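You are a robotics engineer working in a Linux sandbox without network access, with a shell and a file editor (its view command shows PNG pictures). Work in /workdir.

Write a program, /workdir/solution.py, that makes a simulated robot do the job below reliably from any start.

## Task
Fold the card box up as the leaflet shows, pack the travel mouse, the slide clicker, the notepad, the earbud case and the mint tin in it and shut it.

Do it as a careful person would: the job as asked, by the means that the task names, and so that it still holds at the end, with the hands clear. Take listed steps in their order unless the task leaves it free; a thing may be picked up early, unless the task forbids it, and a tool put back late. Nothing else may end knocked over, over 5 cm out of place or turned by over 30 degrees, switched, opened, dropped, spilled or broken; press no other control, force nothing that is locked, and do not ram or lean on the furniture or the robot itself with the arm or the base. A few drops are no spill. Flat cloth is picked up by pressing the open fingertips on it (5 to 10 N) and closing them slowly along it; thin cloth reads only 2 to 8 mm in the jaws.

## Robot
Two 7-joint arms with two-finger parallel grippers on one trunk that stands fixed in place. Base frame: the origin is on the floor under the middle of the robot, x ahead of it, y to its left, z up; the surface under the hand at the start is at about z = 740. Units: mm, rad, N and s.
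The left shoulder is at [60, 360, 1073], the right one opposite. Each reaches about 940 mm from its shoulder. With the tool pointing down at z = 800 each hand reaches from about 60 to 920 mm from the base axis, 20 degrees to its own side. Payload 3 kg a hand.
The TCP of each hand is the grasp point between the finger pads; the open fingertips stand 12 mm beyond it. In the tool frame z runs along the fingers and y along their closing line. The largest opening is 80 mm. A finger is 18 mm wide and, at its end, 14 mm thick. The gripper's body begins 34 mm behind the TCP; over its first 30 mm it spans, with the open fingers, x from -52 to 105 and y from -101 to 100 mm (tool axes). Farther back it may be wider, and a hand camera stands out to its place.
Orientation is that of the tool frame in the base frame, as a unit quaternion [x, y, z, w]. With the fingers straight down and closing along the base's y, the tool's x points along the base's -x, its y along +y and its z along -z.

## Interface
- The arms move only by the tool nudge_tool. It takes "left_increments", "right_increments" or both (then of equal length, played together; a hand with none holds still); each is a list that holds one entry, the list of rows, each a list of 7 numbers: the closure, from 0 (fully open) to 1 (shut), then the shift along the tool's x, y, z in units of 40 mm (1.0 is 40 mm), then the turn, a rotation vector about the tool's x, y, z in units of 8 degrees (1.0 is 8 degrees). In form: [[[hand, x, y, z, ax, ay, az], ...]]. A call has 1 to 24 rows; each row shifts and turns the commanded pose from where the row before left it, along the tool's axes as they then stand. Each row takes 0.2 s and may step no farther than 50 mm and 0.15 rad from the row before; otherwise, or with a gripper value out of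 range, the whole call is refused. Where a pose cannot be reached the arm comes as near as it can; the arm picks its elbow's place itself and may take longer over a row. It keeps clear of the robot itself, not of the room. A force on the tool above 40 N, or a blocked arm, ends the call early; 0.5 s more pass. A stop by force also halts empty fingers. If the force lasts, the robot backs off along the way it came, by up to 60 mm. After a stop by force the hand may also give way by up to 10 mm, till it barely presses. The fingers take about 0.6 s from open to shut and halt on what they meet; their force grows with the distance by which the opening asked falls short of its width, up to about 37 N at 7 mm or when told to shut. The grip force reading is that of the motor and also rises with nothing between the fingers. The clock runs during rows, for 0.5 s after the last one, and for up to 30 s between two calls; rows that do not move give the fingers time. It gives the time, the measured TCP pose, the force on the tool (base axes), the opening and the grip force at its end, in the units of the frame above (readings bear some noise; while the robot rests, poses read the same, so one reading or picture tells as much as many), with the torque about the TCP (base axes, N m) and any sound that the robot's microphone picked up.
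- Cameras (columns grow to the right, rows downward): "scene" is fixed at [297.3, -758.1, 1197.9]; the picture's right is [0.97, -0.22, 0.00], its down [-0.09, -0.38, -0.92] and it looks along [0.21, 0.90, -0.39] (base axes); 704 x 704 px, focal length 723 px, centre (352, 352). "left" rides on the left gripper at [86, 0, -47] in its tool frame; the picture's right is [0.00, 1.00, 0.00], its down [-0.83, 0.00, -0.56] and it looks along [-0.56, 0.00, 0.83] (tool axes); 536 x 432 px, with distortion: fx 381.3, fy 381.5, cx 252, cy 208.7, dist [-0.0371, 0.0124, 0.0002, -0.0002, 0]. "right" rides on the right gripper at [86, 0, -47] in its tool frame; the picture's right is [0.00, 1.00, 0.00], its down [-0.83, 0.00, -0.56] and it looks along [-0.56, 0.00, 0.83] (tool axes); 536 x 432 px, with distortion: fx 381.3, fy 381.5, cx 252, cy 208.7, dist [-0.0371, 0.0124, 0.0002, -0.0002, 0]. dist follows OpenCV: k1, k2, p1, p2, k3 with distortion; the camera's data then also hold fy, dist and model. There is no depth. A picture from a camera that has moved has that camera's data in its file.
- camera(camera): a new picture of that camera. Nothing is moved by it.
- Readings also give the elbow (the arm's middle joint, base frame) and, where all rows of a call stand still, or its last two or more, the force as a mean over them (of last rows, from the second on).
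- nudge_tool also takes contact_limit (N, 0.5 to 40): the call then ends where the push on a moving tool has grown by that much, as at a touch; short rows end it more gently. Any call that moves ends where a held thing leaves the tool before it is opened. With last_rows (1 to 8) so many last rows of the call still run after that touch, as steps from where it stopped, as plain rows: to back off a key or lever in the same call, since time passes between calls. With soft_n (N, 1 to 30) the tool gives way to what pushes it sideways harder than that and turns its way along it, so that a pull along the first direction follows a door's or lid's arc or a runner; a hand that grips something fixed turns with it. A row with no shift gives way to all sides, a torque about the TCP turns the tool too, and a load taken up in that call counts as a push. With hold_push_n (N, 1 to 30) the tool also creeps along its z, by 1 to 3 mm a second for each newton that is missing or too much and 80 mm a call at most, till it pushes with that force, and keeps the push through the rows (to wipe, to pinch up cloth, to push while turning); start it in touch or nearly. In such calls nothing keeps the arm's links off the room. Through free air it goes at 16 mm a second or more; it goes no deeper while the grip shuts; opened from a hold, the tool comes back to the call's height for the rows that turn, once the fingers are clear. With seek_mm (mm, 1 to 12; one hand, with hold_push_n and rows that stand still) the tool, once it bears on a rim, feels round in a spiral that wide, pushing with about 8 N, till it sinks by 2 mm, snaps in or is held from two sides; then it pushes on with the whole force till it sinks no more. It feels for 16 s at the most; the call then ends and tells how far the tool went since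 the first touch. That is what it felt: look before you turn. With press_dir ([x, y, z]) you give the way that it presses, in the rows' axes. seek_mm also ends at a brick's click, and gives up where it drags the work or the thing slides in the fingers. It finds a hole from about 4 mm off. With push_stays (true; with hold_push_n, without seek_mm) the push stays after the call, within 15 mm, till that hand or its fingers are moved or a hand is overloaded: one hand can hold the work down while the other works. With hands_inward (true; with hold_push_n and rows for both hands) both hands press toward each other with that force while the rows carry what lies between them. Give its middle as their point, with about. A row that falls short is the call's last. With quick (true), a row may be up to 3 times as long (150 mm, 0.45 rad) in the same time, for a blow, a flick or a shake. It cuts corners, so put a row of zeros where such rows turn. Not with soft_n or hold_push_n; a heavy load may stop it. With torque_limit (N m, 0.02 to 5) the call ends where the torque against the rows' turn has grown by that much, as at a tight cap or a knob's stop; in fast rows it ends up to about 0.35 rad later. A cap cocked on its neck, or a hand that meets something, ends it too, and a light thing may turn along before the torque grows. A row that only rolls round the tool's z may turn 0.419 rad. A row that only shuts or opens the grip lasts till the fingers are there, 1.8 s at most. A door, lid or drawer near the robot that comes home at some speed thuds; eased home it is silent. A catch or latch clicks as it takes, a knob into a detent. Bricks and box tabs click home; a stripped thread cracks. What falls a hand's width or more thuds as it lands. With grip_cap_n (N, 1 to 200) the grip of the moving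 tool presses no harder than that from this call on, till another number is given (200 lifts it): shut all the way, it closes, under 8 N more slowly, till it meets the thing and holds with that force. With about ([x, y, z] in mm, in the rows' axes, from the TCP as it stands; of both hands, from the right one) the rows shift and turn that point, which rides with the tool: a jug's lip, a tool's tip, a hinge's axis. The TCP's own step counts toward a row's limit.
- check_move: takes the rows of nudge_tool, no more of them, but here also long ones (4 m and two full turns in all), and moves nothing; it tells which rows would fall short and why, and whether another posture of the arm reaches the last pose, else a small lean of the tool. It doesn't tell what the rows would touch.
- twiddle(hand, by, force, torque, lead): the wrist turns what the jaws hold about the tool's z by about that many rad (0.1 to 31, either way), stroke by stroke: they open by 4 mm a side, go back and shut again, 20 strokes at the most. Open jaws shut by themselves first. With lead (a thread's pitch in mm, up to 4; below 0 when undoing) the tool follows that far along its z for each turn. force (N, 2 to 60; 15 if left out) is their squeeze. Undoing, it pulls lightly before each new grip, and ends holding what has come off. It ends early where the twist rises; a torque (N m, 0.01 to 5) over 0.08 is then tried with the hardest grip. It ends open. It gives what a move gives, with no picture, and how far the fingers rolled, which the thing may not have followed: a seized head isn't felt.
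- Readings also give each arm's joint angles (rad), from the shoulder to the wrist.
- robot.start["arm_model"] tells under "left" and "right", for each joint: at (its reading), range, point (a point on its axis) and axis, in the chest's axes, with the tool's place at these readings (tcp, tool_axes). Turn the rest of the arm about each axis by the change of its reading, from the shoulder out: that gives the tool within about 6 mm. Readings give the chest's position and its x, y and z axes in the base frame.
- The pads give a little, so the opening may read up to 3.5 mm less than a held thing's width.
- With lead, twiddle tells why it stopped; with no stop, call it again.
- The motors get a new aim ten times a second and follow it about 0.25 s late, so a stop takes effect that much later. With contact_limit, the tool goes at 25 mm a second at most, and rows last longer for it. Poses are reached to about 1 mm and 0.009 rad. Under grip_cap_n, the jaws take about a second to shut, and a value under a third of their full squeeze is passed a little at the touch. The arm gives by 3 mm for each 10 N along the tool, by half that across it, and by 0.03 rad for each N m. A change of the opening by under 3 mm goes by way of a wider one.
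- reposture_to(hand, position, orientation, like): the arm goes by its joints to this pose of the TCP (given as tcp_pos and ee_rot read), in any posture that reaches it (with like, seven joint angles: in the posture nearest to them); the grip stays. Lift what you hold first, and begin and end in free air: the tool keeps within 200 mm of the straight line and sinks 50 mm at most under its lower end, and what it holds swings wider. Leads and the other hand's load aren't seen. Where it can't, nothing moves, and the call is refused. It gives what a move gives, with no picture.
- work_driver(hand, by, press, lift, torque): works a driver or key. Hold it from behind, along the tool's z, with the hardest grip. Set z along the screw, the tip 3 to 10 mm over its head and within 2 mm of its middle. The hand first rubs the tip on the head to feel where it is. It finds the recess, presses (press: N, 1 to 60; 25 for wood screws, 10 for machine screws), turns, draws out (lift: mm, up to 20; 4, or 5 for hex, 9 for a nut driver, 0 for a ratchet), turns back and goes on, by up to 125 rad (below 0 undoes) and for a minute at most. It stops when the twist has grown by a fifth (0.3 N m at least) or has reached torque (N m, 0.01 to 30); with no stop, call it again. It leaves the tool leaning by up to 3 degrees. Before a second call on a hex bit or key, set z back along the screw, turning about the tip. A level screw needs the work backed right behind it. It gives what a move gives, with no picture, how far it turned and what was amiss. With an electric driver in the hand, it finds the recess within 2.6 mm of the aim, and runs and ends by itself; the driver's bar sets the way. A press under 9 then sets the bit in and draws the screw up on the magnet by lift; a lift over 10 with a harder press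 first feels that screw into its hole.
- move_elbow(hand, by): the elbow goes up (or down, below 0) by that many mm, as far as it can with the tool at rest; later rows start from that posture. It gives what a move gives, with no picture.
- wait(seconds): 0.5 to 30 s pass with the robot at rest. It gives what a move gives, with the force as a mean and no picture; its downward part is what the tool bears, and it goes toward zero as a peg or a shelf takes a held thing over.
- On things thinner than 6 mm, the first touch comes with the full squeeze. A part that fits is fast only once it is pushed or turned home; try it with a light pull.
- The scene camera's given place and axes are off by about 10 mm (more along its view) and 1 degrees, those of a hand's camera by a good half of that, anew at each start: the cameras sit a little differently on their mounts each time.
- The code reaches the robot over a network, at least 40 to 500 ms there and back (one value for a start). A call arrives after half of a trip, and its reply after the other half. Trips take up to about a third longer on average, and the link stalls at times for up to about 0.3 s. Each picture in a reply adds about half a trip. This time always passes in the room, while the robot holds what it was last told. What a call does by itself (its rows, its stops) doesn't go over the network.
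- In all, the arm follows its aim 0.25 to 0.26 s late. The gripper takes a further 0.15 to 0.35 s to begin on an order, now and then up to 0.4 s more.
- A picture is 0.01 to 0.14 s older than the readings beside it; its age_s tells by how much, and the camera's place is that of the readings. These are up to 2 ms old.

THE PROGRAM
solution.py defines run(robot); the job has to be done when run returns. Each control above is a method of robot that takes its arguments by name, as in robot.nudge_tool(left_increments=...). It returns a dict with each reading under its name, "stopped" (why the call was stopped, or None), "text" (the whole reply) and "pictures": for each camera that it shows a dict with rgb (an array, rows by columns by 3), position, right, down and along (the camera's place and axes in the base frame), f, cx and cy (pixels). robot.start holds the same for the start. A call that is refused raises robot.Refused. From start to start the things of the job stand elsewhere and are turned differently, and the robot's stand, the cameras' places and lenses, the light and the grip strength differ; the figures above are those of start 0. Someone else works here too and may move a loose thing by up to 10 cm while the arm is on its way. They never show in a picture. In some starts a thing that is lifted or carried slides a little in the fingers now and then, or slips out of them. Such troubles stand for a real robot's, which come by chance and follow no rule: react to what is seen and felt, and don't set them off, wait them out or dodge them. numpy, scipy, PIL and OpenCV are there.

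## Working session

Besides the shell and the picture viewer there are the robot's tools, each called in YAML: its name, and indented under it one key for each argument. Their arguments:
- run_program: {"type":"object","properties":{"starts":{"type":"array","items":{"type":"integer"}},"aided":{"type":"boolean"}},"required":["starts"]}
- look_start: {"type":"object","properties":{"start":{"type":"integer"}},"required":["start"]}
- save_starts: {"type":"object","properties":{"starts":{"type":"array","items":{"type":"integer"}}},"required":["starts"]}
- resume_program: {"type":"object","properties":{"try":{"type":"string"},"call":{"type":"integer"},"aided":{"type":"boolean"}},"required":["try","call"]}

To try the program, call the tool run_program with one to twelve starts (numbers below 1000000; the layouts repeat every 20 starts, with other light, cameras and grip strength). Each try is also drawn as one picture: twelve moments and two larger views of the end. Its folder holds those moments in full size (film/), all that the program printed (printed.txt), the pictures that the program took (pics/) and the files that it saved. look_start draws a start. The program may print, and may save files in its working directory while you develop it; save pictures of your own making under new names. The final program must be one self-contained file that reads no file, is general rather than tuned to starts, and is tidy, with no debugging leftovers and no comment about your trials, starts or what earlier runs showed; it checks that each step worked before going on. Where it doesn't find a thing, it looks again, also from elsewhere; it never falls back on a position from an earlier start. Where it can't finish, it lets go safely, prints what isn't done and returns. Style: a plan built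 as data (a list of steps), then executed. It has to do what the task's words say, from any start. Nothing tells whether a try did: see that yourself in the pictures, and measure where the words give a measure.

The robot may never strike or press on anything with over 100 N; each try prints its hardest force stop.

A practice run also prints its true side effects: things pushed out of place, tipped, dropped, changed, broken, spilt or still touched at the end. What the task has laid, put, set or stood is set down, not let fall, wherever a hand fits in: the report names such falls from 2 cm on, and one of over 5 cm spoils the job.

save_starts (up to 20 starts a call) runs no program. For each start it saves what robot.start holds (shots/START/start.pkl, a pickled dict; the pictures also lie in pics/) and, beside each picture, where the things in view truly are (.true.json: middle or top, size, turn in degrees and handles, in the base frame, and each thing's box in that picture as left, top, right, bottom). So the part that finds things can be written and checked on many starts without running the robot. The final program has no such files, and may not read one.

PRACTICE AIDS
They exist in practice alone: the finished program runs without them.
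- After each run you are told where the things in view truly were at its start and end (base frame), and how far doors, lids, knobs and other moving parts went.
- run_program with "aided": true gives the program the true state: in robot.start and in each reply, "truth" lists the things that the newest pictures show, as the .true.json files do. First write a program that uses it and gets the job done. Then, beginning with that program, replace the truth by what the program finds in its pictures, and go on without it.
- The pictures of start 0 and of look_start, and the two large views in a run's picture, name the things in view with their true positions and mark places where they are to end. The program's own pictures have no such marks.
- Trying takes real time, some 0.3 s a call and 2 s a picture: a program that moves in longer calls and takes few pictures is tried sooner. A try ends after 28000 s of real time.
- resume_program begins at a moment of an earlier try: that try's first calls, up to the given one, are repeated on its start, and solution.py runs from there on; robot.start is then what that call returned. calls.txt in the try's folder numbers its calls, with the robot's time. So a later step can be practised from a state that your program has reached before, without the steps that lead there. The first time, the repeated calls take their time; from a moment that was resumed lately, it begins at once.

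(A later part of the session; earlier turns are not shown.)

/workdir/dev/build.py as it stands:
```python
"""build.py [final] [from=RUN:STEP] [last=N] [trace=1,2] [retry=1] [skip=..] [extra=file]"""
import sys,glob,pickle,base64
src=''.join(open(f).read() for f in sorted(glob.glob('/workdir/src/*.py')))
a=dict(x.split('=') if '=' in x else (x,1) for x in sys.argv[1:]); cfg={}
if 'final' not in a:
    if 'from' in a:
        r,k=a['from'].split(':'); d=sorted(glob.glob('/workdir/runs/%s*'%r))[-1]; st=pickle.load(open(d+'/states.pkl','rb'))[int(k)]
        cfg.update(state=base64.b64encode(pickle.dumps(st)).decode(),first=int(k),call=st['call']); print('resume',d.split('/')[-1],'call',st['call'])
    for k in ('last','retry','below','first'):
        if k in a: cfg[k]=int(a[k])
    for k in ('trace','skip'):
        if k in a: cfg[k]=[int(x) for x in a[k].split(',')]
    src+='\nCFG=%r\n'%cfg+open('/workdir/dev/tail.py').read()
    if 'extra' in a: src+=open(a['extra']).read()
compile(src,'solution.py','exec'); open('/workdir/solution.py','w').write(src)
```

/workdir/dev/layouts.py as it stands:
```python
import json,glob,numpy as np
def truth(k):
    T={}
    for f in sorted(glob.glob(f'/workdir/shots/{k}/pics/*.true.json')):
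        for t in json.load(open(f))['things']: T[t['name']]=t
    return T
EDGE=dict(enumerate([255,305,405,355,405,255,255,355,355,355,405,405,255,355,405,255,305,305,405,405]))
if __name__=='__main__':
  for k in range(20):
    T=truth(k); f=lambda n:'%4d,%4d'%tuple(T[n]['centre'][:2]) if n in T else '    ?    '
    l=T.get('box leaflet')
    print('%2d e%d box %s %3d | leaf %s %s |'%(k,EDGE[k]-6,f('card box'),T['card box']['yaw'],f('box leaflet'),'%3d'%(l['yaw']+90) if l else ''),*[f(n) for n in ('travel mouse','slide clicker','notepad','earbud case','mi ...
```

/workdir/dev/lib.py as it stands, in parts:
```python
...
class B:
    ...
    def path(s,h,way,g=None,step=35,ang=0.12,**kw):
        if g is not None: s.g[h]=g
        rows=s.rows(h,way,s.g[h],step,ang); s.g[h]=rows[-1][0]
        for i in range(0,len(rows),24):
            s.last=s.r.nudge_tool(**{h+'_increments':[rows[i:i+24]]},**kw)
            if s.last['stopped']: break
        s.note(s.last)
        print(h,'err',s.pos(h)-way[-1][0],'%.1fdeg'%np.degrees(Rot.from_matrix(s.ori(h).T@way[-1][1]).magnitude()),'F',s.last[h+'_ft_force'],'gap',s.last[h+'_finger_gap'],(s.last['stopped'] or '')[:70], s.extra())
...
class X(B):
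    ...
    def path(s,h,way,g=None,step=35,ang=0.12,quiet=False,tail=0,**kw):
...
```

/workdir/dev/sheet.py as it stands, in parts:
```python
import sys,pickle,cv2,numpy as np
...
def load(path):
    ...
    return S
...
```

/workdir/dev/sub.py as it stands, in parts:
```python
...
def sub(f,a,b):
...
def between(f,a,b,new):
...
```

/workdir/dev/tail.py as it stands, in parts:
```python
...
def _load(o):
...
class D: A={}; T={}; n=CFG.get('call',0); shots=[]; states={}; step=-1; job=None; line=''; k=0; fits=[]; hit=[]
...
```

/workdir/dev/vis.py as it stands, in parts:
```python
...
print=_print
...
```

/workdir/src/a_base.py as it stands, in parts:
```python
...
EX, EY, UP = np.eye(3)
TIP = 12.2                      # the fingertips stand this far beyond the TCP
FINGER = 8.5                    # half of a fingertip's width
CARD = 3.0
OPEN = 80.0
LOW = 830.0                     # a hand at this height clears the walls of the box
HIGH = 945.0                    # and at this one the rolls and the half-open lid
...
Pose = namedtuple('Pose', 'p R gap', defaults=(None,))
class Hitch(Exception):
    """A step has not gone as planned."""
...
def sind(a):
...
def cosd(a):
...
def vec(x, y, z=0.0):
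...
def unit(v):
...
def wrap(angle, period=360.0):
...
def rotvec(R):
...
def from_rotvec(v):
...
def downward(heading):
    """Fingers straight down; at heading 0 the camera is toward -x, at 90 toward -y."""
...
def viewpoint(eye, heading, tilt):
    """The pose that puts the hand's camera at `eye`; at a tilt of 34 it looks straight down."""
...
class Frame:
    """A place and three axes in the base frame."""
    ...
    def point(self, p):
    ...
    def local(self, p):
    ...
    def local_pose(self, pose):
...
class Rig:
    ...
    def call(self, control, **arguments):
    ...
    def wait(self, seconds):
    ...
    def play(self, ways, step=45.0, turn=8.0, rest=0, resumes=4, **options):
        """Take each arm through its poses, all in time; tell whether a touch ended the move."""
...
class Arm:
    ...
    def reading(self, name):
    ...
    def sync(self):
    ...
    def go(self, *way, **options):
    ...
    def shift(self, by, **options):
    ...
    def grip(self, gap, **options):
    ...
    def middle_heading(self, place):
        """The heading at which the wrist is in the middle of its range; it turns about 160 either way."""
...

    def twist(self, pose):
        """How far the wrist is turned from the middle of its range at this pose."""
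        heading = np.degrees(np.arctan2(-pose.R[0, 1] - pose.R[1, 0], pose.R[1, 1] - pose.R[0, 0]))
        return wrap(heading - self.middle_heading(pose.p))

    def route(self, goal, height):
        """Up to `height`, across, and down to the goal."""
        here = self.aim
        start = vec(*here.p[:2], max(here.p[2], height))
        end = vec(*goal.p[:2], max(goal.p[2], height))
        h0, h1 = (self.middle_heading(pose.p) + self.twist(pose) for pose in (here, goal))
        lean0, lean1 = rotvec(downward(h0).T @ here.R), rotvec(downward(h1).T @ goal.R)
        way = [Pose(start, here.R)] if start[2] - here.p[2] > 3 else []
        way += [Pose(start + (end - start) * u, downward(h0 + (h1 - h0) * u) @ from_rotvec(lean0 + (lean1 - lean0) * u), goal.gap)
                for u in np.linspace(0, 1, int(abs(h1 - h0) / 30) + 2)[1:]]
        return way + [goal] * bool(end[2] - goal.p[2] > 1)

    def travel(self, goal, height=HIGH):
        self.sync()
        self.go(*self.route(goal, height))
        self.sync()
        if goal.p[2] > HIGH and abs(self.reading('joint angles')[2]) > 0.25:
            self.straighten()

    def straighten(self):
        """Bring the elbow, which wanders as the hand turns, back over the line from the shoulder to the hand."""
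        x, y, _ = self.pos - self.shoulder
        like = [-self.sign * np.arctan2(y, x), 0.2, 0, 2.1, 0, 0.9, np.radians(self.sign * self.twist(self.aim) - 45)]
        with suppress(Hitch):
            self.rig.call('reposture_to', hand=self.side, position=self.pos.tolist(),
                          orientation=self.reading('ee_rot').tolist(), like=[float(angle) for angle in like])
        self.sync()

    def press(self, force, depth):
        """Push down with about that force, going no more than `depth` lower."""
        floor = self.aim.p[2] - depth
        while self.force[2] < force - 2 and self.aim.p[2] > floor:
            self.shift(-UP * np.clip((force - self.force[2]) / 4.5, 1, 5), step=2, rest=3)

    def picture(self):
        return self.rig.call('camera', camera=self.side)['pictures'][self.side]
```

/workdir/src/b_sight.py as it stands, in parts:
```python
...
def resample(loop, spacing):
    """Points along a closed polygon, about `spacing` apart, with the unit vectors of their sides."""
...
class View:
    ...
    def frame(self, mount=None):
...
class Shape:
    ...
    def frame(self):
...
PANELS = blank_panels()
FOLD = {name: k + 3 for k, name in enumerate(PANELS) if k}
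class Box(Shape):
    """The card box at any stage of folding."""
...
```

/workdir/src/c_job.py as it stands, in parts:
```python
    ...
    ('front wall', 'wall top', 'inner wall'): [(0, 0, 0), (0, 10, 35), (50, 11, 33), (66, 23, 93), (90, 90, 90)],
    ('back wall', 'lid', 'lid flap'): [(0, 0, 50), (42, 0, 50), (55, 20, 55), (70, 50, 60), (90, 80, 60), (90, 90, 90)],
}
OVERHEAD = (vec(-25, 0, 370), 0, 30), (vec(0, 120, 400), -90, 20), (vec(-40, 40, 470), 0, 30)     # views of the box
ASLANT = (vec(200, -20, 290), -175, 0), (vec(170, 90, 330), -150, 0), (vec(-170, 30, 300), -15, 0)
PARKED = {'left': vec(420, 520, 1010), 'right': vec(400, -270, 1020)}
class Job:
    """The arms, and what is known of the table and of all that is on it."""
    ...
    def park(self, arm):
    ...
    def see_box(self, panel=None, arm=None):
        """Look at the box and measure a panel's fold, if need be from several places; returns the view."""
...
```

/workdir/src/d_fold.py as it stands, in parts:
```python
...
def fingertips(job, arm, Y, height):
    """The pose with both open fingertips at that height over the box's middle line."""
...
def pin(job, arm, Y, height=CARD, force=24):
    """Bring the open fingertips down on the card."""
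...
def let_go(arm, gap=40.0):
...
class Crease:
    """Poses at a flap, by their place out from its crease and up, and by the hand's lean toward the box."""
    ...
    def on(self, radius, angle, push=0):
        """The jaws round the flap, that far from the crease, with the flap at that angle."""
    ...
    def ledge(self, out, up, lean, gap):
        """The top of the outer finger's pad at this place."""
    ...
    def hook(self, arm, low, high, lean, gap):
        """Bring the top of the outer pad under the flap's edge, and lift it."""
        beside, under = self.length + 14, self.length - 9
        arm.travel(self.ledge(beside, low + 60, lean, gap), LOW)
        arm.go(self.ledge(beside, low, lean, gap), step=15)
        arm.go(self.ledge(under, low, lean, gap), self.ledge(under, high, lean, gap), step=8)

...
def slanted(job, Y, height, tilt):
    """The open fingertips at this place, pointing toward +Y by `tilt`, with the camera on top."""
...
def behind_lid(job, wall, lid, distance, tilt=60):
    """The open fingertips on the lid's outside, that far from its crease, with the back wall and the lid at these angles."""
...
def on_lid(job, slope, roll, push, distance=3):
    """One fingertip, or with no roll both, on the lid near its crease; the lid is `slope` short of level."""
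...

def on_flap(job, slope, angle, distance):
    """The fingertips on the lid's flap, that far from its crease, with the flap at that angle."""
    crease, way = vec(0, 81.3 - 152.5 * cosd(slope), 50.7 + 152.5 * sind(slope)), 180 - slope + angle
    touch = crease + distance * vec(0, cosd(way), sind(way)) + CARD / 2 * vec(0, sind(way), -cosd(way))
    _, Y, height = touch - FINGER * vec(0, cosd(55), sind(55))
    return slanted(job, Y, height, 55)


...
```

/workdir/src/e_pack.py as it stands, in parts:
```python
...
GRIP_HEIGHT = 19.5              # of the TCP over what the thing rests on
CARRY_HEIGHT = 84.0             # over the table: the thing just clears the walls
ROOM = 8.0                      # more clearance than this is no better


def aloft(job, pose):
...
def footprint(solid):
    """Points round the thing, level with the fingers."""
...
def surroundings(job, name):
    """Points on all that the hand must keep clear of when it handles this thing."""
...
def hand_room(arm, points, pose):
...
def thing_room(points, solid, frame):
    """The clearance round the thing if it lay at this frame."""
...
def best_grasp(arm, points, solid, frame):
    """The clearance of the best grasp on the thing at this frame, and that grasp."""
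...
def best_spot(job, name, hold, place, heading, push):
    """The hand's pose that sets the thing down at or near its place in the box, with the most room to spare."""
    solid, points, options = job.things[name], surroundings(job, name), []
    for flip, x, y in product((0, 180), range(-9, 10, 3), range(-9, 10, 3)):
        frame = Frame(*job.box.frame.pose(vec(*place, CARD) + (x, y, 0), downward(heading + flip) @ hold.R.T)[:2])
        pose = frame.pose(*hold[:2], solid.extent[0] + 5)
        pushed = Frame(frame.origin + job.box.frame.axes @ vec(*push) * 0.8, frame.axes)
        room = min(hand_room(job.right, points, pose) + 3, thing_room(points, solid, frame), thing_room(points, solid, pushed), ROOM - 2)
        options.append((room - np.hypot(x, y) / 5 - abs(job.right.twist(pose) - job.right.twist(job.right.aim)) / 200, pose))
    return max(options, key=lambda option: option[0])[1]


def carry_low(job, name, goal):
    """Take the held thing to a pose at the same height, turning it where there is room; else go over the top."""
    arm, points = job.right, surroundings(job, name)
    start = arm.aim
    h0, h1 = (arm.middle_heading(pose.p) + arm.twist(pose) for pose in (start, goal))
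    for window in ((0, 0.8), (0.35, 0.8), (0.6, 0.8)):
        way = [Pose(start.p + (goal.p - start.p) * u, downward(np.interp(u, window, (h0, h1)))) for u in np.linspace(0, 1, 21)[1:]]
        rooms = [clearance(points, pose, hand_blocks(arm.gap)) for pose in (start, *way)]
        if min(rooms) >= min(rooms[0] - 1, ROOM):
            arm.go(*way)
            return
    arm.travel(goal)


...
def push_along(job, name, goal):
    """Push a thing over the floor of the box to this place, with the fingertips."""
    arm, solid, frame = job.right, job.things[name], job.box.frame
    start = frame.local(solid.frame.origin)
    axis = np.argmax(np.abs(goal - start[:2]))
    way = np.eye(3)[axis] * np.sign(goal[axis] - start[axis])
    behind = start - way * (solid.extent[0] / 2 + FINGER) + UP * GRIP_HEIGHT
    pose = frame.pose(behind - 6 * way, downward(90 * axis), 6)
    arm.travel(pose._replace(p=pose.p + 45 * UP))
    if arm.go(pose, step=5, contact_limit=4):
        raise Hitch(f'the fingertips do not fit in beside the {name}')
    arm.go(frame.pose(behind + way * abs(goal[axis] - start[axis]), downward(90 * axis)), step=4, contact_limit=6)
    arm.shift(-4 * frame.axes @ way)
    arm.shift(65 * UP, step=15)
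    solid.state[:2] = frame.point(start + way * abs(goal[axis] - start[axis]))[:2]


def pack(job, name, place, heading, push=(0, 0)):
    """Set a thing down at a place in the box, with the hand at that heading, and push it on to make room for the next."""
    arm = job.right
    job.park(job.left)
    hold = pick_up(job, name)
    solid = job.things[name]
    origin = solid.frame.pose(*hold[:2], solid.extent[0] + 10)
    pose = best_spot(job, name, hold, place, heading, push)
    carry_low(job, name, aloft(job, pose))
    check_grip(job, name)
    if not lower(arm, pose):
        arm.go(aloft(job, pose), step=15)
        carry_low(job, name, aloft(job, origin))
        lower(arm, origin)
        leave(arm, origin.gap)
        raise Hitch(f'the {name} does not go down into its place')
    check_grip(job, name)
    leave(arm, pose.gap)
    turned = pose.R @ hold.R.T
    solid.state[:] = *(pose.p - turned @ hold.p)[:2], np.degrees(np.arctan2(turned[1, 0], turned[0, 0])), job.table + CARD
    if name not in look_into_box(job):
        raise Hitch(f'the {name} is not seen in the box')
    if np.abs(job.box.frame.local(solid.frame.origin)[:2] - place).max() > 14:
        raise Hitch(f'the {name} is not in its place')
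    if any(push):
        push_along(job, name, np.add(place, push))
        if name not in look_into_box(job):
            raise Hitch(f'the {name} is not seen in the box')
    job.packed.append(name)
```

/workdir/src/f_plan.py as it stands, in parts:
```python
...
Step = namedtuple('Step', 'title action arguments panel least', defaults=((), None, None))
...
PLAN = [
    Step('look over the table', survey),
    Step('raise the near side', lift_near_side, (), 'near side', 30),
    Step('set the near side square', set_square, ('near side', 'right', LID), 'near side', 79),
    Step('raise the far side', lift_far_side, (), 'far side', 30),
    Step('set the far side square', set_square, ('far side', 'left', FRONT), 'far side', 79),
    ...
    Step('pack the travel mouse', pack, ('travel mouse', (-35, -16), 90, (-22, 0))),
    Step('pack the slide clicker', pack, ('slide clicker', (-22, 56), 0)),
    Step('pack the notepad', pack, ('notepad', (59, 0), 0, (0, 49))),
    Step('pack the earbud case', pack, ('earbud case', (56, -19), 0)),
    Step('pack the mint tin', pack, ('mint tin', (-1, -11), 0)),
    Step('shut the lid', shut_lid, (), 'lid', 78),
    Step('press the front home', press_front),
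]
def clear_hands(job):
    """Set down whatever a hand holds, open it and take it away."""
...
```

```bash
cd /workdir; L(){ grep -E "^$2 " runs/070_start$1/log.txt | sed -E 's/ \| \[[^|]*$//' | cut -c1-130 | sed -n "$3"; }; echo 9/14; L 9 14 1,17p; echo 3/14; L 3 14 1,18p;  echo 12/14; L 12 14 1,18p; echo 0/13; L 0 13 1,14p;  echo 12/13; L 12 13 1,14p; grep -E "^1 7[1-6] " runs/070_start0/log.txt | sed -E 's/ \| \[.*\| / | /'
```

```text
9/14
14 385 825 nudge_ held_down:895 | [353,341,827] [0.6,0.3,-0.7,2.5,-2.7,-0.4,1.1] F[0,0,-0] g0.0
14 386 828 nudge_ held_down:895 | [353,341,827] [0.6,0.3,-0.7,2.5,-2.7,-0.4,1.1] F[-1,-1,-0] g0.0
14 387 829 nudge_ pin:903 | [353,341,827] [0.6,0.3,-0.7,2.5,-2.7,-0.4,1.1] F[0,1,-0] g0.0
14 388 831 nudge_ pin:904 | [352,341,827] [0.6,0.3,-0.7,2.5,-2.7,-0.4,1.1] F[0,0,0] g0.0
14 389 832 nudge_ pin:907 | [352,341,827] [0.6,0.3,-0.7,2.5,-2.7,-0.4,1.1] F[-1,0,-0] g0.0
14 390 834 nudge_ pin:907 | [352,341,827] [0.6,0.3,-0.7,2.5,-2.7,-0.4,1.1] F[0,-0,0] g0.0
14 391 835 nudge_ pin:907 | [352,341,827] [0.6,0.3,-0.7,2.5,-2.7,-0.4,1.1] F[-0,-1,-0] g0.0
14 392 837 nudge_ set_square:1101 | [350,343,779] [0.4,0.4,-0.5,2.5,-2.5,-0.3,0.8] F[0,-0,-1] g0.0
14 393 840 nudge_ set_square:1102 | [416,340,766] [0.4,0.6,-0.5,2.3,-2.4,-0.4,0.9] F[2,0,6] g0.0
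14 394 847 wait wait:139 | [416,340,766] [0.4,0.6,-0.5,2.3,-2.4,-0.4,0.9] F[2,-0,4] g0.0
14 395 850 nudge_ set_square:1104 | [374,341,831] [0.7,0.4,-0.7,2.5,-2.6,-0.5,1] F[1,0,0] g0.0
14 396 851 nudge_ held_down:898 | [374,341,831] [0.7,0.4,-0.7,2.5,-2.6,-0.5,1] F[-1,-0,-0] g0.0
14 397 854 nudge_ park:734 | [374,341,831] [0.7,0.4,-0.7,2.5,-2.6,-0.5,1] F[0,0,1] g0.0
14 398 856 nudge_ view_from:746 | [376,341,889] [0.9,0.2,-0.9,2.4,-2.9,-0.6,1.3] F[-1,-1,0] g0.0
14 399 856 nudge_ view_from:746 | [376,341,890] [0.9,0.2,-0.9,2.5,-2.9,-0.6,1.3] F[-0,-0,-0] g0.0
14 400 857 nudge_ view_from:746 | [376,341,892] [0.9,0.2,-0.9,2.4,-2.9,-0.6,1.3] F[-0,0,-1] g0.0
14 401 858 nudge_ view_from:746 | [375,341,894] [0.9,0.2,-0.9,2.5,-2.9,-0.6,1.3] F[0,0,0] g0.0
3/14
14 362 796 nudge_ held_down:895 | [346,258,828] [0.9,0.3,-0.7,2.5,-2.7,-0.4,1.4] F[-0,1,-1] g0.2
14 363 800 nudge_ held_down:895 | [347,258,829] [0.9,0.3,-0.7,2.5,-2.7,-0.4,1.4] F[-1,0,1] g0.2
14 364 801 nudge_ pin:903 | [347,258,829] [0.9,0.3,-0.7,2.5,-2.7,-0.4,1.4] F[-1,1,-1] g0.2
14 365 803 nudge_ pin:904 | [346,258,829] [0.9,0.3,-0.7,2.5,-2.7,-0.4,1.4] F[-0,1,-0] g0.2
14 366 805 nudge_ pin:907 | [346,258,829] [0.9,0.3,-0.7,2.5,-2.7,-0.4,1.4] F[0,0,-0] g0.2
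14 367 807 nudge_ pin:907 | [346,258,829] [0.9,0.3,-0.7,2.5,-2.7,-0.4,1.4] F[0,0,-1] g0.2
14 368 808 nudge_ pin:907 | [346,258,829] [0.9,0.3,-0.7,2.5,-2.7,-0.4,1.4] F[1,-0,0] g0.2
14 369 810 nudge_ pin:907 | [346,258,829] [0.9,0.3,-0.7,2.5,-2.7,-0.4,1.4] F[0,0,0] g0.2
14 370 811 nudge_ set_square:1101 | [350,256,781] [0.7,0.4,-0.5,2.5,-2.5,-0.3,1.2] F[0,0,1] g0.2
14 371 813 nudge_ set_square:1102 | [363,256,781] [0.7,0.5,-0.5,2.4,-2.5,-0.4,1.1] F[-0,-0,-0] g0.2
14 372 815 nudge_ set_square:1102 | [362,257,781] [0.7,0.5,-0.5,2.4,-2.5,-0.4,1.1] F[-1,1,-1] g0.2
14 373 818 nudge_ set_square:1102 | [412,258,766] [0.6,0.6,-0.5,2.3,-2.4,-0.4,1.1] F[1,1,7] g0.2
14 374 825 wait wait:139 | [412,258,766] [0.6,0.6,-0.5,2.3,-2.4,-0.4,1.1] F[1,1,7] g0.2
14 375 828 nudge_ set_square:1104 | [371,259,833] [0.9,0.4,-0.7,2.4,-2.6,-0.5,1.3] F[0,0,0] g0.2
14 376 829 nudge_ held_down:898 | [372,260,833] [0.9,0.4,-0.7,2.4,-2.6,-0.5,1.3] F[1,-0,-0] g0.2
14 377 832 nudge_ park:734 | [372,260,833] [0.9,0.4,-0.7,2.4,-2.6,-0.5,1.3] F[0,0,-1] g0.2
14 378 834 nudge_ view_from:746 | [371,258,879] [0.9,0.2,-0.7,2.4,-2.9,-0.6,1.6] F[-0,-0,0] g0.2
14 379 835 nudge_ view_from:746 | [370,258,880] [0.9,0.2,-0.7,2.4,-2.9,-0.6,1.6] F[0,0,0] g0.2
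12/14
14 364 758 nudge_ held_down:895 | [310,414,827] [-1.3,-0.8,1.6,3,1.4,0.8,-2.7] F[-0,-1,-0] g0.1
14 365 762 nudge_ held_down:895 | [310,414,827] [-1.3,-0.8,1.6,3,1.4,0.8,-2.7] F[-0,0,0] g0.1
14 366 764 nudge_ pin:903 | [310,414,827] [-1.3,-0.8,1.6,3,1.4,0.8,-2.7] F[-0,-1,-1] g0.1
14 367 766 nudge_ pin:904 | [310,414,827] [-1.3,-0.8,1.6,3,1.4,0.8,-2.7] F[0,0,0] g0.1
14 368 767 nudge_ pin:907 | [310,414,827] [-1.3,-0.8,1.6,3,1.4,0.8,-2.7] F[1,0,-0] g0.1
14 369 769 nudge_ set_square:1101 | [310,414,780] [-1.6,-0.7,1.9,2.9,1.7,0.7,-2.8] F[0,-0,0] g0.1
14 370 772 nudge_ set_square:1102 | [374,414,768] [-1.7,-0.8,2,2.8,1.6,0.7,-2.8] F[1,-1,6] g0.1
14 371 779 wait wait:139 | [374,414,767] [-1.7,-0.8,2,2.8,1.6,0.7,-2.8] F[0,0,6] g0.1
14 372 781 nudge_ set_square:1104 | [333,414,833] [-1.3,-0.7,1.6,3,1.4,0.8,-2.6] F[1,0,-1] g0.1
14 373 782 nudge_ held_down:898 | [333,414,833] [-1.3,-0.7,1.6,3,1.4,0.8,-2.6] F[1,0,1] g0.1
14 374 787 nudge_ park:734 | [333,414,832] [-1.3,-0.7,1.6,3,1.4,0.8,-2.6] F[-1,0,0] g0.1
14 375 790 nudge_ view_from:746 | [479,260,1028] [-1.6,-1.2,1.4,2,0.8,2,-0.6] F[0,1,-0] g79.6
14 376 794 repost straighten:254 | [479,260,1027] [0,0,0.1,2.1,0.1,1.5,0.2] F[-1,0,-1] g79.6
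0/13
13 366 765 nudge_ park:734 | [421,519,1010] [0.2,-0.5,-0.6,2.6,-0.3,0.9,-0.2] F[1,0,0] g79.7
13 367 766 repost straighten:254 | [421,520,1010] [-0.4,-0.4,0,2.6,0,0.9,-0.4] F[0,1,0] g79.7
13 368 769 nudge_ hold_wall:934 | [421,520,1010] [-0.4,-0.4,0,2.6,0,0.9,-0.4] F[1,0,-0] g79.7
13 369 771 nudge_ hold_wall:935 | [421,520,1010] [-0.4,-0.4,0,2.6,0,0.9,-0.4] F[0,-0,-0] g79.7
13 370 774 nudge_ hold_wall:936 | [421,520,1010] [-0.4,-0.4,0,2.6,0,0.9,-0.4] F[0,0,-1] g79.7
13 371 777 nudge_ carry:918 | [421,520,1010] [-0.4,-0.4,0,2.6,0,0.9,-0.4] F[-1,0,0] g79.7
13 372 778 nudge_ tip:925 | [421,520,1010] [-0.4,-0.4,0,2.6,0,0.9,-0.4] F[0,0,0] g79.7
13 373 782 nudge_ hook:1030 | [358,407,888] [-1.1,-1.1,1.4,3,1.5,0.9,-2.1] F[1,-0,0] g79.7
13 374 783 nudge_ hook:1030 | [358,406,887] [-1.1,-1.2,1.5,3,1.6,1,-2.1] F[-0,-1,1] g79.7
13 375 784 nudge_ hook:1030 | [358,404,885] [-1.1,-1.2,1.5,3,1.6,1,-2.1] F[-0,1,-0] g79.7
13 376 785 nudge_ hook:1030 | [358,403,883] [-1.1,-1.1,1.5,3,1.6,0.9,-2.1] F[-0,0,0] g79.7
13 377 786 nudge_ hook:1030 | [358,402,882] [-1,-1.1,1.5,3,1.6,0.9,-2.1] F[-0,0,-1] g79.7
13 378 787 nudge_ clear_hands:1601 | [358,402,882] [-1,-1.1,1.5,3,1.6,0.9,-2.1] F[0,0,-1] g79.7
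13 379 788 nudge_ clear_hands:1603 | [358,402,882] [-1,-1.1,1.5,3,1.6,0.9,-2.1] F[0,1,-0] g79.7
12/13
13 339 706 nudge_ park:734 | [420,520,1007] [0.1,-0.4,-0.5,2.6,-0.2,0.9,-0.2] F[-0,1,-0] g79.9
13 340 708 repost straighten:254 | [420,520,1008] [-0.4,-0.4,0,2.6,0,0.9,-0.4] F[0,0,0] g79.9
13 341 711 nudge_ hold_wall:934 | [420,520,1008] [-0.4,-0.4,0,2.6,0,0.9,-0.4] F[0,1,-0] g79.9
13 342 712 nudge_ hold_wall:935 | [420,520,1008] [-0.4,-0.4,0,2.6,0,0.9,-0.4] F[0,0,-0] g79.9
13 343 715 nudge_ hold_wall:936 | [420,520,1008] [-0.4,-0.4,0,2.6,0,0.9,-0.4] F[-0,-0,0] g79.9
13 344 718 nudge_ carry:918 | [420,520,1008] [-0.4,-0.4,0,2.6,0,0.9,-0.4] F[1,1,-0] g79.9
13 345 720 nudge_ tip:925 | [420,520,1008] [-0.4,-0.4,0,2.6,0,0.9,-0.4] F[0,-0,0] g79.9
13 346 723 nudge_ hook:1030 | [352,438,874] [-1.2,-0.8,1.4,3,1.6,0.6,-2.4] F[1,1,0] g79.9
13 347 724 nudge_ hook:1030 | [351,436,870] [-1.1,-0.7,1.4,3,1.6,0.5,-2.5] F[-0,0,-0] g79.9
13 348 726 nudge_ hook:1030 | [330,412,833] [-1.2,-0.5,1.5,3,2.1,0.4,-3.3] F[-0,0,-0] g79.9
13 349 727 nudge_ hook:1031 | [329,413,774] [-1.7,-0.6,2,2.9,2.4,0.6,-3.4] F[0,1,0] g79.9
13 350 729 nudge_ hook:1032 | [352,414,782] [-1.7,-0.7,2,2.9,2.3,0.6,-3.3] F[0,-0,0] g79.9
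13 351 730 nudge_ lift_lid_flap:1237 | [352,414,782] [-1.7,-0.7,2,2.9,2.3,0.6,-3.3] F[-0,0,0] g80.0
13 352 732 nudge_ lift_lid_flap:1238 | [352,414,782] [-1.7,-0.7,2,2.9,2.3,0.6,-3.3] F[-1,-1,-0] g79.9
1 71 132 nudge_ hook:1031 | [246,138,743] [1.1,0.6,0.1,2.2,-1,0.4,0.5] F[0,-0,-0] g80.0
1 72 135 nudge_ hook:1032 | [270,139,781] [1,0.5,0.2,2.2,-0.9,0.4,0.4] F[-0,0,-0] g80.0
1 73 136 nudge_ clasp:1035 | [270,140,781] [1,0.5,0.2,2.2,-0.9,0.4,0.4] F[-0,-0,0] g19.2
1 74 139 nudge_ clear_hands:1601 | [270,139,759] [1,0.6,0.1,2.2,-1,0.4,0.5] F[0,1,0] g19.1
1 75 140 nudge_ clear_hands:1603 | [270,139,759] [1,0.6,0.1,2.2,-1,0.4,0.5] F[0,-0,0] g49.4
1 76 142 nudge_ clear_hands:1607 | [255,139,806] [1,0.4,0.2,2.3,-0.9,0.5,0.4] F[1,0,0] g49.4
```

```bash
cd /workdir; python3 dev/layouts.py; grep -hE "^(9|11|13|15|16|22) .* box \[" runs/070_start{0,2,3,5,6,9,12,19}/dev.txt | awk '{printf "%s:%s%s%s%s  ", $1,$(NF-3),$(NF-2)" ",$(NF-1)" ",$NF} $1==9{print ""}' | cut -c1-220; ls dev
```

```text
 0 e249 box  408, 200   5 | leaf  702, 209   9 |  330, -77  443,-216  320,-202  676, -76  521, -29 | roll  450,-325
 1 e299 box  503,  71  -2 | leaf  785, -15   0 |  437,-222  481,-319  589,-280  548,-168  671,-349 | roll  500,-475
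 2 e399 box  589, 266 -25 | leaf     ?      |  456, -20  491,-183  629,-151  726,-125  665,  -5 | roll  600,-275
 3 e349 box  519, 117  23 | leaf     ?      |  457,-170  628,-242  514,-264  683,-330  629,-139 | roll  550,-425
 4 e399 box  561, 140  10 | leaf     ?      |  594,-280  479,-246  767,-244  742,-151  600,-126 | roll  600,-425
 5 e249 box  403, 244   1 | leaf  723, 274  -4 |  349, -58  423,-198  573,-110  481, -22  587,-233 | roll  450,-325
 6 e249 box  469, 188  -5 | leaf  714, 194  -3 |  541,-193  371,-218  664, -99  319, -42  422, -87 | roll  450,-325
 7 e349 box  496, 173 -17 | leaf     ?      |  425,-165  592,-202  673,-108  539,-107  678,-190 | roll  550,-375
 8 e349 box  492, 181 -15 | leaf     ?      |  500, -95  500,-222  641,-249  691,-174  647, -69 | roll  550,-325
 9 e349 box  511, 232  30 | leaf     ?      |  440, -66  630, -68  509,-196  711,-244  602,-227 | roll  550,-325
10 e399 box  549, 168   8 | leaf     ?      |  509,-123  582,-250  680,-200  647, -71  770,-204 | roll  600,-375
11 e399 box  546,  91 -22 | leaf     ?      |  514,-208  704,-172  488,-303  655,-278  767,-359 | roll  600,-475
12 e249 box  441, 241  15 | leaf  719, 136  -7 |  337, -82  500,-197  504,  13  408,  13  294,  25 | roll  450,-275
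13 e349 box  496, 119   9 | leaf     ?      |  451,-145  652,-142  425,-290  611,-246  754,-143 | roll  550,-375
14 e399 box  583,  60   7 | leaf     ?      |  521,-212  639,-374  619,-259  711,-278  721,-149 | roll     ?    
15 e249 box  450, 193  10 | leaf  718, 141  -2 |     ?      513, -99  592,-241  409,-185  505,-188 | roll  450,-375
16 e299 box  500,  35  14 | leaf  785,  47   0 |  384,-184  512,-279  465,-393  385,-335  651,-252 | roll  500,-475
17 e299 box  457, 159  -7 | leaf     ?      |  429, -83  423,-185  569,-290  399,-297  581, -70 | roll  500,-375
18 e399 box  594,  66  23 | leaf     ?      |  533,-205  564,-334  777,-332  697,-255  780,-240 | roll  600,-475
19 e399 box  559, 243  26 | leaf     ?      |  569, -60  474,-163  668,-252  718,-104  622,-161 | roll  600,-325
9:box[430 200 1]  
11:box[370 156 0]  13:box[343 142 1]  13:box[438 141 0]  13:box[438 142 0]  13:box[438 143 0]  13:box[436 141 0]  9:box[511 226 2]  
11:box[525 184 0]  13:box[493 170 1]  15:box[544 173 -1]  16:box[528 158 0]  22:box[514 170 0]  9:box[460 98 1]  
11:box[472 53 0]  13:box[442 39 2]  15:box[491 39 -2]  15:box[492 40 -2]  15:box[493 40 -1]  15:box[493 40 -1]  9:box[432 206 0]  
11:box[372 162 0]  13:box[345 148 1]  13:box[438 151 0]  13:box[437 149 0]  13:box[437 149 0]  13:box[437 149 0]  9:box[431 192 0]  
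11:box[368 150 -1]  13:box[343 135 0]  13:box[438 137 -1]  13:box[439 137 -1]  13:box[438 136 -1]  13:box[439 137 -1]  9:box[469 181 1]  
11:box[471 140 0]  13:box[446 127 1]  15:box[494 126 -1]  15:box[494 125 -1]  15:box[495 125 -1]  9:box[432 255 1]  
11:box[373 239 0]  13:box[347 197 1]  15:box[455 200 -1]  16:box[435 183 0]  22:box[403 192 -1]  22:box[403 194 -1]  9:box[510 170 0]  
11:box[521 123 -1]  13:box[495 111 1]  15:box[544 111 -2]  16:box[527 97 -1]  22:box[512 115 -1]  22:box[512 111 -2]  22:box[513 106 -2]  22:box[515 102 -2]  22:box[515 101 -3]  
build.py
crop.py
e.py
g_test.py
h.sh
items_test.py
kin.py
layouts.py
lib.py
m.py
p.sh
sheet.py
sub.py
t_collect.py
tail.py
util.py
vis.py
x.py
```

```bash
cd /workdir; cat > dev/spot_test.py <<'E'
import sys; sys.path.insert(0,'dev')
from vis import *
import pickle
np.set_printoptions(precision=1,suppress=True,linewidth=200)
def mkjob(run,k):
    st=pickle.load(open(glob.glob('runs/%s/states.pkl'%run)[0],'rb'))[k]
    class R: start={'%s_%s'%(s,n):v for s,a in zip(('left','right'),st['aims']) for n,v in (('tcp_pos',a[0]),('ee_rot',Rotation.from_matrix(a[1]).as_quat()),('finger_gap',80))}
    job=Job(R); job.__dict__.update(_load(st['job'])); return job
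if __name__=='__main__':
  for run in ('070_start2','070_start12','070_start19'):
    for k in range(17,22):
        job=mkjob(run,k); name,place,heading,*push=PLAN[k].arguments; push=push[0] if push else (0,0)
        solid=job.things[name]; room,grasp=best_grasp(job.right,surroundings(job,name),solid,solid.frame); hold=solid.frame.local_pose(grasp)
        pose=best_spot(job,name,hold,place,heading,push); lp=job.box.frame.local_pose(pose); pts=surroundings(job,name)
        turned=pose.R@hold.R.T; c=job.box.frame.local(pose.p-turned@hold.p)
        print(run,name,'grasp room %.1f'%room,'hold',hold.p[:2],'tcp',lp.p[:2],'cam',lp.R[:2,0],'centre',c[:2],'hand %.1f'%hand_room(job.right,pts,pose),'thing %.1f'%thing_room(pts,solid,Frame(pose.p-turned@hold.p,turned)))
E
python3 dev/spot_test.py
```

```text
Traceback (most recent call last):
  File "/workdir/dev/spot_test.py", line 12, in <module>
    job=mkjob(run,k); name,place,heading,*push=PLAN[k].arguments; push=push[0] if push else (0,0)
  File "/workdir/dev/spot_test.py", line 8, in mkjob
    job=Job(R); job.__dict__.update(_load(st['job'])); return job
                                    ^^^^^
NameError: name '_load' is not defined. Did you mean: 'float'?
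```

```bash
cd /workdir; sed -i 's/^import pickle$/import pickle\nfrom vis import _load/' dev/spot_test.py; python3 dev/spot_test.py
```

```text
070_start2 travel mouse grasp room 16.0 hold [0. 0.] tcp [-35. -16.] cam [-0. -1.] centre [-35. -16.] hand 6.4 thing 16.0
070_start2 slide clicker grasp room -25.8 hold [  0. -10.] tcp [-12.  56.] cam [-1.  0.] centre [-22.  56.] hand 7.6 thing 7.4
070_start2 notepad grasp room -0.5 hold [0. 0.] tcp [65. -0.] cam [-1.  0.] centre [65. -0.] hand 12.5 thing 8.1
070_start2 earbud case grasp room 16.0 hold [0. 0.] tcp [ 56. -19.] cam [-1. -0.] centre [ 56. -19.] hand 0.8 thing 15.2
070_start2 mint tin grasp room 16.0 hold [0. 0.] tcp [ -1. -14.] cam [-1. -0.] centre [ -1. -14.] hand 0.7 thing 7.0
070_start12 travel mouse grasp room 16.0 hold [0. 0.] tcp [-35. -16.] cam [-0. -1.] centre [-35. -16.] hand 6.7 thing 16.0
070_start12 slide clicker grasp room -25.7 hold [  0. -10.] tcp [-12.  56.] cam [-1. -0.] centre [-22.  56.] hand 7.6 thing 7.4
070_start12 notepad grasp room 14.8 hold [0. 0.] tcp [65.  0.] cam [-1. -0.] centre [65.  0.] hand 12.5 thing 8.1
070_start12 earbud case grasp room 9.5 hold [0. 0.] tcp [ 56. -22.] cam [-1.  0.] centre [ 56. -22.] hand 0.5 thing 15.2
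070_start12 mint tin grasp room 9.5 hold [0. 0.] tcp [ -1. -11.] cam [-1.  0.] centre [ -1. -11.] hand 1.6 thing 6.4
070_start19 travel mouse grasp room 9.5 hold [0. 0.] tcp [-35. -16.] cam [-0. -1.] centre [-35. -16.] hand 6.5 thing 16.0
070_start19 slide clicker grasp room 16.0 hold [0. 0.] tcp [-22.  56.] cam [-1.  0.] centre [-22.  56.] hand 3.8 thing 8.5
070_start19 notepad grasp room -11.3 hold [0. 0.] tcp [59.  0.] cam [-1.  0.] centre [59.  0.] hand 12.5 thing 14.1
070_start19 earbud case grasp room 16.0 hold [0. 0.] tcp [ 56. -22.] cam [-1. -0.] centre [ 56. -22.] hand 3.6 thing 15.2
070_start19 mint tin grasp room 16.0 hold [0. 0.] tcp [ -1. -14.] cam [-1. -0.] centre [ -1. -14.] hand 2.2 thing 6.9
```

```bash
cd /workdir; cat > /tmp/ed.py <<'E'
exec(open('/workdir/dev/sub.py').read())
between(A,"    def twist(self, pose):","    def press(self, force, depth):",'''    def twist(self, pose):
        """How far the wrist is turned from the middle of its range at this pose."""
        x, y, _ = pose.R.T @ (unit((pose.p - self.shoulder) * (1, 1, 0)) - UP)
        return wrap(np.degrees(np.arctan2(-y, -x)) + 45 * self.sign)

    def heading(self, pose):
        """The hand's heading, counted the way round that the wrist can turn."""
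        heading = np.degrees(np.arctan2(-pose.R[0, 1] - pose.R[1, 0], pose.R[1, 1] - pose.R[0, 0]))
        near = self.middle_heading(pose.p) + self.twist(pose)
        return near + wrap(heading - near)

    def route(self, goal, height):
        """Up to `height`, across, and down to the goal."""
        here = self.aim
        start = vec(*here.p[:2], max(here.p[2], height))
        end = vec(*goal.p[:2], max(goal.p[2], height))
        h0, h1 = self.heading(here), self.heading(goal)
        lean0, lean1 = rotvec(downward(h0).T @ here.R), rotvec(downward(h1).T @ goal.R)
        way = [Pose(start, here.R)] if start[2] - here.p[2] > 3 else []
        way += [Pose(start + (end - start) * u, downward(h0 + (h1 - h0) * u) @ from_rotvec(lean0 + (lean1 - lean0) * u), goal.gap)
                for u in np.linspace(0, 1, int(abs(h1 - h0) / 30) + 2)[1:]]
        return way + [goal] * bool(end[2] - goal.p[2] > 1)

    def travel(self, goal, height=HIGH):
        self.sync()
        if goal.p[2] > HIGH and abs(self.reading('joint angles')[4]) > 2.2:         # the wrist has flipped over
            with suppress(OutOfReach):
                self.shift(UP * max(LOW + 50 - self.pos[2], 0), resumes=0)
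            self.straighten(goal)
        self.go(*self.route(goal, height))
        self.sync()
        if goal.p[2] > HIGH and np.any(np.abs(self.reading('joint angles')[[2, 4]]) > (0.25, 1.5)):
            self.straighten(goal)

    def straighten(self, pose):
        """Go to a pose with the elbow, which wanders as the hand turns, over the line from the shoulder to the hand."""
        x, y, _ = pose.p - self.shoulder
        like = [-self.sign * np.arctan2(y, x), 0.2, 0, 2.1, 0, 0.9, np.radians(self.sign * self.twist(pose) - 45)]
        with suppress(Hitch):
            self.rig.call('reposture_to', hand=self.side, position=pose.p.tolist(),
                          orientation=Rotation.from_matrix(pose.R).as_quat().tolist(), like=[float(angle) for angle in like])
        self.sync()

''')
sub(E,"    h0, h1 = (arm.middle_heading(pose.p) + arm.twist(pose) for pose in (start, goal))","    h0, h1 = arm.heading(start), arm.heading(goal)")
sub(Dd,'''        arm.travel(self.ledge(beside, low + 60, lean, gap), LOW)
''','''        arm.travel(self.ledge(beside, low + 60, lean * (self.name != 'near wing'), gap), LOW)
''')
E
cat dev/sub.py; python3 /tmp/ed.py; python3 - <<'E'
import sys; sys.path.insert(0,'/workdir/dev')
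from spot_test import *
job=mkjob('070_start12',22)
for arm in (job.left,job.right):
    for h in (0,60,-100):
        p=Pose(vec(450,100,800),downward(h)); print(arm.side,h,round(arm.twist(p)),round(wrap(h-arm.middle_heading(p.p))),round(arm.heading(p)))
p=slanted(job,-120,36,55); print(job.right.twist(p),job.right.heading(p))
p=slanted(job,350,90,-60); print(job.left.twist(p),job.left.heading(p))
for o,h,t in OVERHEAD+ASLANT:
    p=viewpoint(job.box.frame.point([0,60,0])+o,h,t); print(h,job.left.twist(p),job.left.heading(p))
E
```

```text
A,B,C,Dd,E,F=['/workdir/src/'+n for n in ('a_base.py','b_sight.py','c_job.py','d_fold.py','e_pack.py','f_plan.py')]
def sub(f,a,b):
    s=open(f).read(); assert s.count(a)==1,(f,a,s.count(a)); open(f,'w').write(s.replace(a,b))
def between(f,a,b,new):
    s=open(f).read(); i=s.index(a); j=s.index(b,i); open(f,'w').write(s[:i]+new+s[j:])
left 0 79 79 0
left 60 139 139 60
left -100 -21 -21 -100
right 0 -95 -95 0
right 60 -35 -35 60
right -100 165 165 260
-104.2258276810213 -90.69390641912022
82.96143847044664 89.30609358087978
0 56.94424018766145 -1.4210854715202004e-14
-90 -18.829513918274387 -90.0
0 52.98644065284989 7.105427357601002e-15
-175 -113.46587534123549 -175.0
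-150 -97.04040034616716 -150.0
-15 51.4279986569112 -15.0
```

```bash
cd /workdir; cat > /tmp/ed.py <<'E'
exec(open('/workdir/dev/sub.py').read())
s=open(Dd).read(); i=s.index("def on_flap(job")
s=s[:i]+'''def on_flap(job, slope, angle, off=0):
    """The fingertips on the lid's flap, with the flap at that angle; their ends roll over it as it turns."""
    crease, steep = vec(0, 81.3 - 152.5 * cosd(slope), 50.7 + 152.5 * sind(slope)), angle - slope
    edge = FINGER * np.tanh((steep - 55) / 8)
    touch = crease - (23 - edge) * vec(0, cosd(steep), sind(steep)) + (CARD / 2 + off) * vec(0, -sind(steep), cosd(steep))
    _, Y, height = touch - edge * vec(0, cosd(55), sind(55))
    return slanted(job, Y, height, 55)


def swing_lid(job):
    """Swing the lid over till the back wall stands upright; the right hand keeps the box from sliding."""
    left, right = job.left, job.right
    left.travel(slanted(job, 350, 90, -60))
    right.travel(slanted(job, -120, 36, 55), LOW)
    right.go(slanted(job, -88.5, 36, 55), step=10)
    if job.box['lid'] < 25:
        left.go(behind_lid(job, job.box['back wall'] - 10, 0, 135), step=20)
        left.go(*(behind_lid(job, 0.86 * a, 0.14 * a, np.interp(a, (60, 100), (135, 100))) for a in (45, 60, 75, 90, 100)), step=20, rest=2)
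        left.go(*(behind_lid(job, 90, lid, 110 - lid, 50) for lid in (20, 30, 40)), step=15, rest=2)
        left.go(on_lid(job, 45, 0, 0, 65), on_lid(job, 42, 20, 0, 35), step=10)
    else:                                       # its crease is bent already and would give first: push at the crease
        left.go(slanted(job, 190, 42, -60), step=20)
        left.go(*(slanted(job, 84 + 49.2 * cosd(wall), 6 + 49.2 * sind(wall), -60) for wall in (45, 60, 75, 90)), step=10, rest=2)
        left.go(on_lid(job, 45, 0, 0), on_lid(job, 42, 20, 0), step=10)
    left.go(on_lid(job, 38, 40, 0), step=10, rest=2)
    left.go(on_lid(job, 30, 40, 3), on_lid(job, 24, 40, 9), step=4, rest=2)


def shut_lid(job):
    """Swing the lid over, tuck its flap in behind the front wall and press it down."""
    left, right = job.left, job.right
    job.see_box('back wall')
    swing_lid(job)
    right.go(slanted(job, -135, 40, 55), slanted(job, -135, 125, 55), on_flap(job, 24, 45, 16), step=20)
    for slope, angle in ((24, 45), (24, 60), (23, 75), (22, 90), (21, 100), (18, 104), (15, 106), (12.5, 108)):
        job.rig.play({left: [on_lid(job, slope, 40, 9)], right: [on_flap(job, slope, angle)]}, step=6, rest=2)
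    right.shift(job.box.frame.axes @ vec(0, -30), step=8, rest=2)
    right.shift(job.box.frame.axes @ vec(0, -50, 30))
    for slope in (8, 3, 0, -3):
        left.go(on_lid(job, slope, 40, 9), step=5, rest=3)
    job.rig.wait(3)
    left.shift(UP * 16, step=4)
    left.shift(UP * 100, step=20)
    for name in FOLD:
        job.box[name] = 90


def press_shut(job):
    """Press the lid's front edge down, and then the front wall, so that its tabs sit fully in their slots."""
    arm = job.right
    job.park(job.left)
    arm.travel(fingertips(job, arm, -52, 85))
    arm.go(fingertips(job, arm, -52, 49), step=4, rest=3, contact_limit=15)
    arm.shift(UP * 12, step=4)
    pin(job, arm, -78.5, 52.5)
    for _ in range(2):
        arm.press(34, 12)
        job.rig.wait(5)
    arm.shift(UP * 16, step=4)
    arm.shift(UP * 60)
    job.rig.wait(10)
'''
open(Dd,'w').write(s)
sub(F,'''    Step('shut the lid', shut_lid, (), 'lid', 78),
    Step('press the front home', press_front),''','''    Step('shut the lid', shut_lid, (), 'lid', 74),
    Step('press the lid and the front home', press_shut, (), 'lid', 85),''')
sub(F,"('slide clicker', (-22, 56), 0)","('slide clicker', (-22, 56), 0, (-9, 0))")
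sub(F,"('notepad', (59, 0), 0, (0, 49))","('notepad', (57, 0), 0, (0, 49))")
sub(F,"('earbud case', (56, -19), 0)","('earbud case', (55, -19), 0)")
sub(C,"(55, 20, 55), (70, 50, 60)","(50, 45, 45), (75, 55, 60)")
sub(C,"ASLANT = (vec(200, -20, 290), -175, 0), (vec(170, 90, 330), -150, 0), (vec(-170, 30, 300), -15, 0)",
 "ASLANT = (vec(20, 300, 250), -90, -20), (vec(200, -20, 290), -175, 0), (vec(170, 90, 330), -150, 0)")
sub(E,'''ROOM = 8.0                      # more clearance than this is no better
''','''ROOM = 8.0                      # more clearance than this is no better
INSIDE = np.array([(90, 200, 16), (-90, 200, 16), (-90, -70, 16), (90, -70, 16)])      # within the shut lid's wings and flap
''')
sub(E,'''    solid, points, options = job.things[name], surroundings(job, name), []
    for flip''','''    solid, points, options = job.things[name], surroundings(job, name), []
    bounds = np.concatenate([points, job.box.frame.point(resample(INSIDE, 6)[0])])
    for flip''')
sub(E,"thing_room(points, solid, frame), thing_room(points, solid, pushed), ROOM - 2)","thing_room(bounds, solid, frame), thing_room(bounds, solid, pushed), ROOM - 2)")
between(E,"    behind = start - way","    arm.shift(-4 * frame.axes @ way)",'''    behind = start + way * (np.min((frame.local(footprint(solid)) - start) @ way) - FINGER) + UP * GRIP_HEIGHT
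    points = surroundings(job, name)
    poses = {aside: frame.pose(behind - 6 * way + aside * np.cross(UP, way), downward(90 * axis), 6) for aside in (0, -4, 4, -8, 8)}
    pose = max(poses.values(), key=lambda pose: min(hand_room(arm, points, pose), 4))
    arm.travel(pose._replace(p=pose.p + 45 * UP))
    if arm.go(pose, step=5, contact_limit=4):
        raise Hitch(f'the fingertips do not fit in beside the {name}')
    arm.shift(frame.axes @ way * (6 + abs(goal[axis] - start[axis])), step=4, contact_limit=6)
''')
sub(E,"    poses = {aside: frame.pose(behind - 6 * way + aside * np.cross(UP, way), downward(90 * axis), 6) for aside in (0, -4, 4, -8, 8)}\n    pose = max(poses.values(), key","    poses = [frame.pose(behind - 6 * way + aside * np.cross(UP, way), downward(90 * axis), 6) for aside in (0, -4, 4, -8, 8)]\n    pose = max(poses, key")
sub(E,'''    job.packed.append(name)''','''    X, Y, _ = job.box.frame.local(footprint(solid)).T
    if np.abs(X).max() > INSIDE[0, 0] or Y.min() < INSIDE[2, 1]:
        raise Hitch(f'the {name} lies in the way of the lid')
    job.packed.append(name)''')
E
python3 /tmp/ed.py; python3 dev/spot_test.py | head -5
cat > dev/x.py <<'E'
def extra(job):
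    job.table=740.; L=job.left; job.park(job.right); job.park(L)
    grid=[(x,y) for x in (440,456,475,500,525) for y in (-30,50,110,150,200)]
    k=[0,1,2,3][int(np.argmin([abs(D.T['card box']['centre'][1]-v) for v in (266,140,168,91)]))]
    def look():
        with suppress(OutOfReach): L.travel(viewpoint(job.box.frame.point([0,60,0])+OVERHEAD[0][0],0,30)._replace(gap=OPEN))
    for x,y in grid[k::4]:
        job.box=Box(x,y,742.); print('station',x,y); Q=lambda:L.reading('joint angles').round(1)
        try:
            job.park(L); cr=Crease(job.box.frame,'near wing'); cr.hook(L,25,34,-20,OPEN); q=Q(); L.grip(0); L.shift(-UP*6)
            L.go(*(cr.on(31,a,3) for a in np.linspace(70,94,4))); let_go(L,50); q2=Q(); look()
            c=lambda out,up: job.box.frame.pose(PANELS['near wing'].crease-EX*(out+14)+UP*(up+TIP),downward(-90),0)
            L.travel(c(38,75),LOW); L.go(c(38,28),c(-25,12),c(14,38),c(14,80),step=20); q3=Q(); look(); print('  ok',q,q2,q3,Q())
        except Hitch as e:
            print('  HITCH',e,Q()); clear_hands(job)
E
python3 dev/build.py extra=dev/x.py
```

```text
070_start2 travel mouse grasp room 16.0 hold [0. 0.] tcp [-35. -16.] cam [-0. -1.] centre [-35. -16.] hand 6.4 thing 16.0
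070_start2 slide clicker grasp room -25.8 hold [  0. -10.] tcp [-12.  56.] cam [-1.  0.] centre [-22.  56.] hand 7.6 thing 7.4
070_start2 notepad grasp room -0.5 hold [0. 0.] tcp [60.  0.] cam [-1.  0.] centre [60.  0.] hand 12.5 thing 13.1
070_start2 earbud case grasp room 16.0 hold [0. 0.] tcp [ 55. -19.] cam [-1. -0.] centre [ 55. -19.] hand 0.8 thing 16.0
070_start2 mint tin grasp room 16.0 hold [0. 0.] tcp [ -1. -14.] cam [-1. -0.] centre [ -1. -14.] hand 0.7 thing 7.0
```

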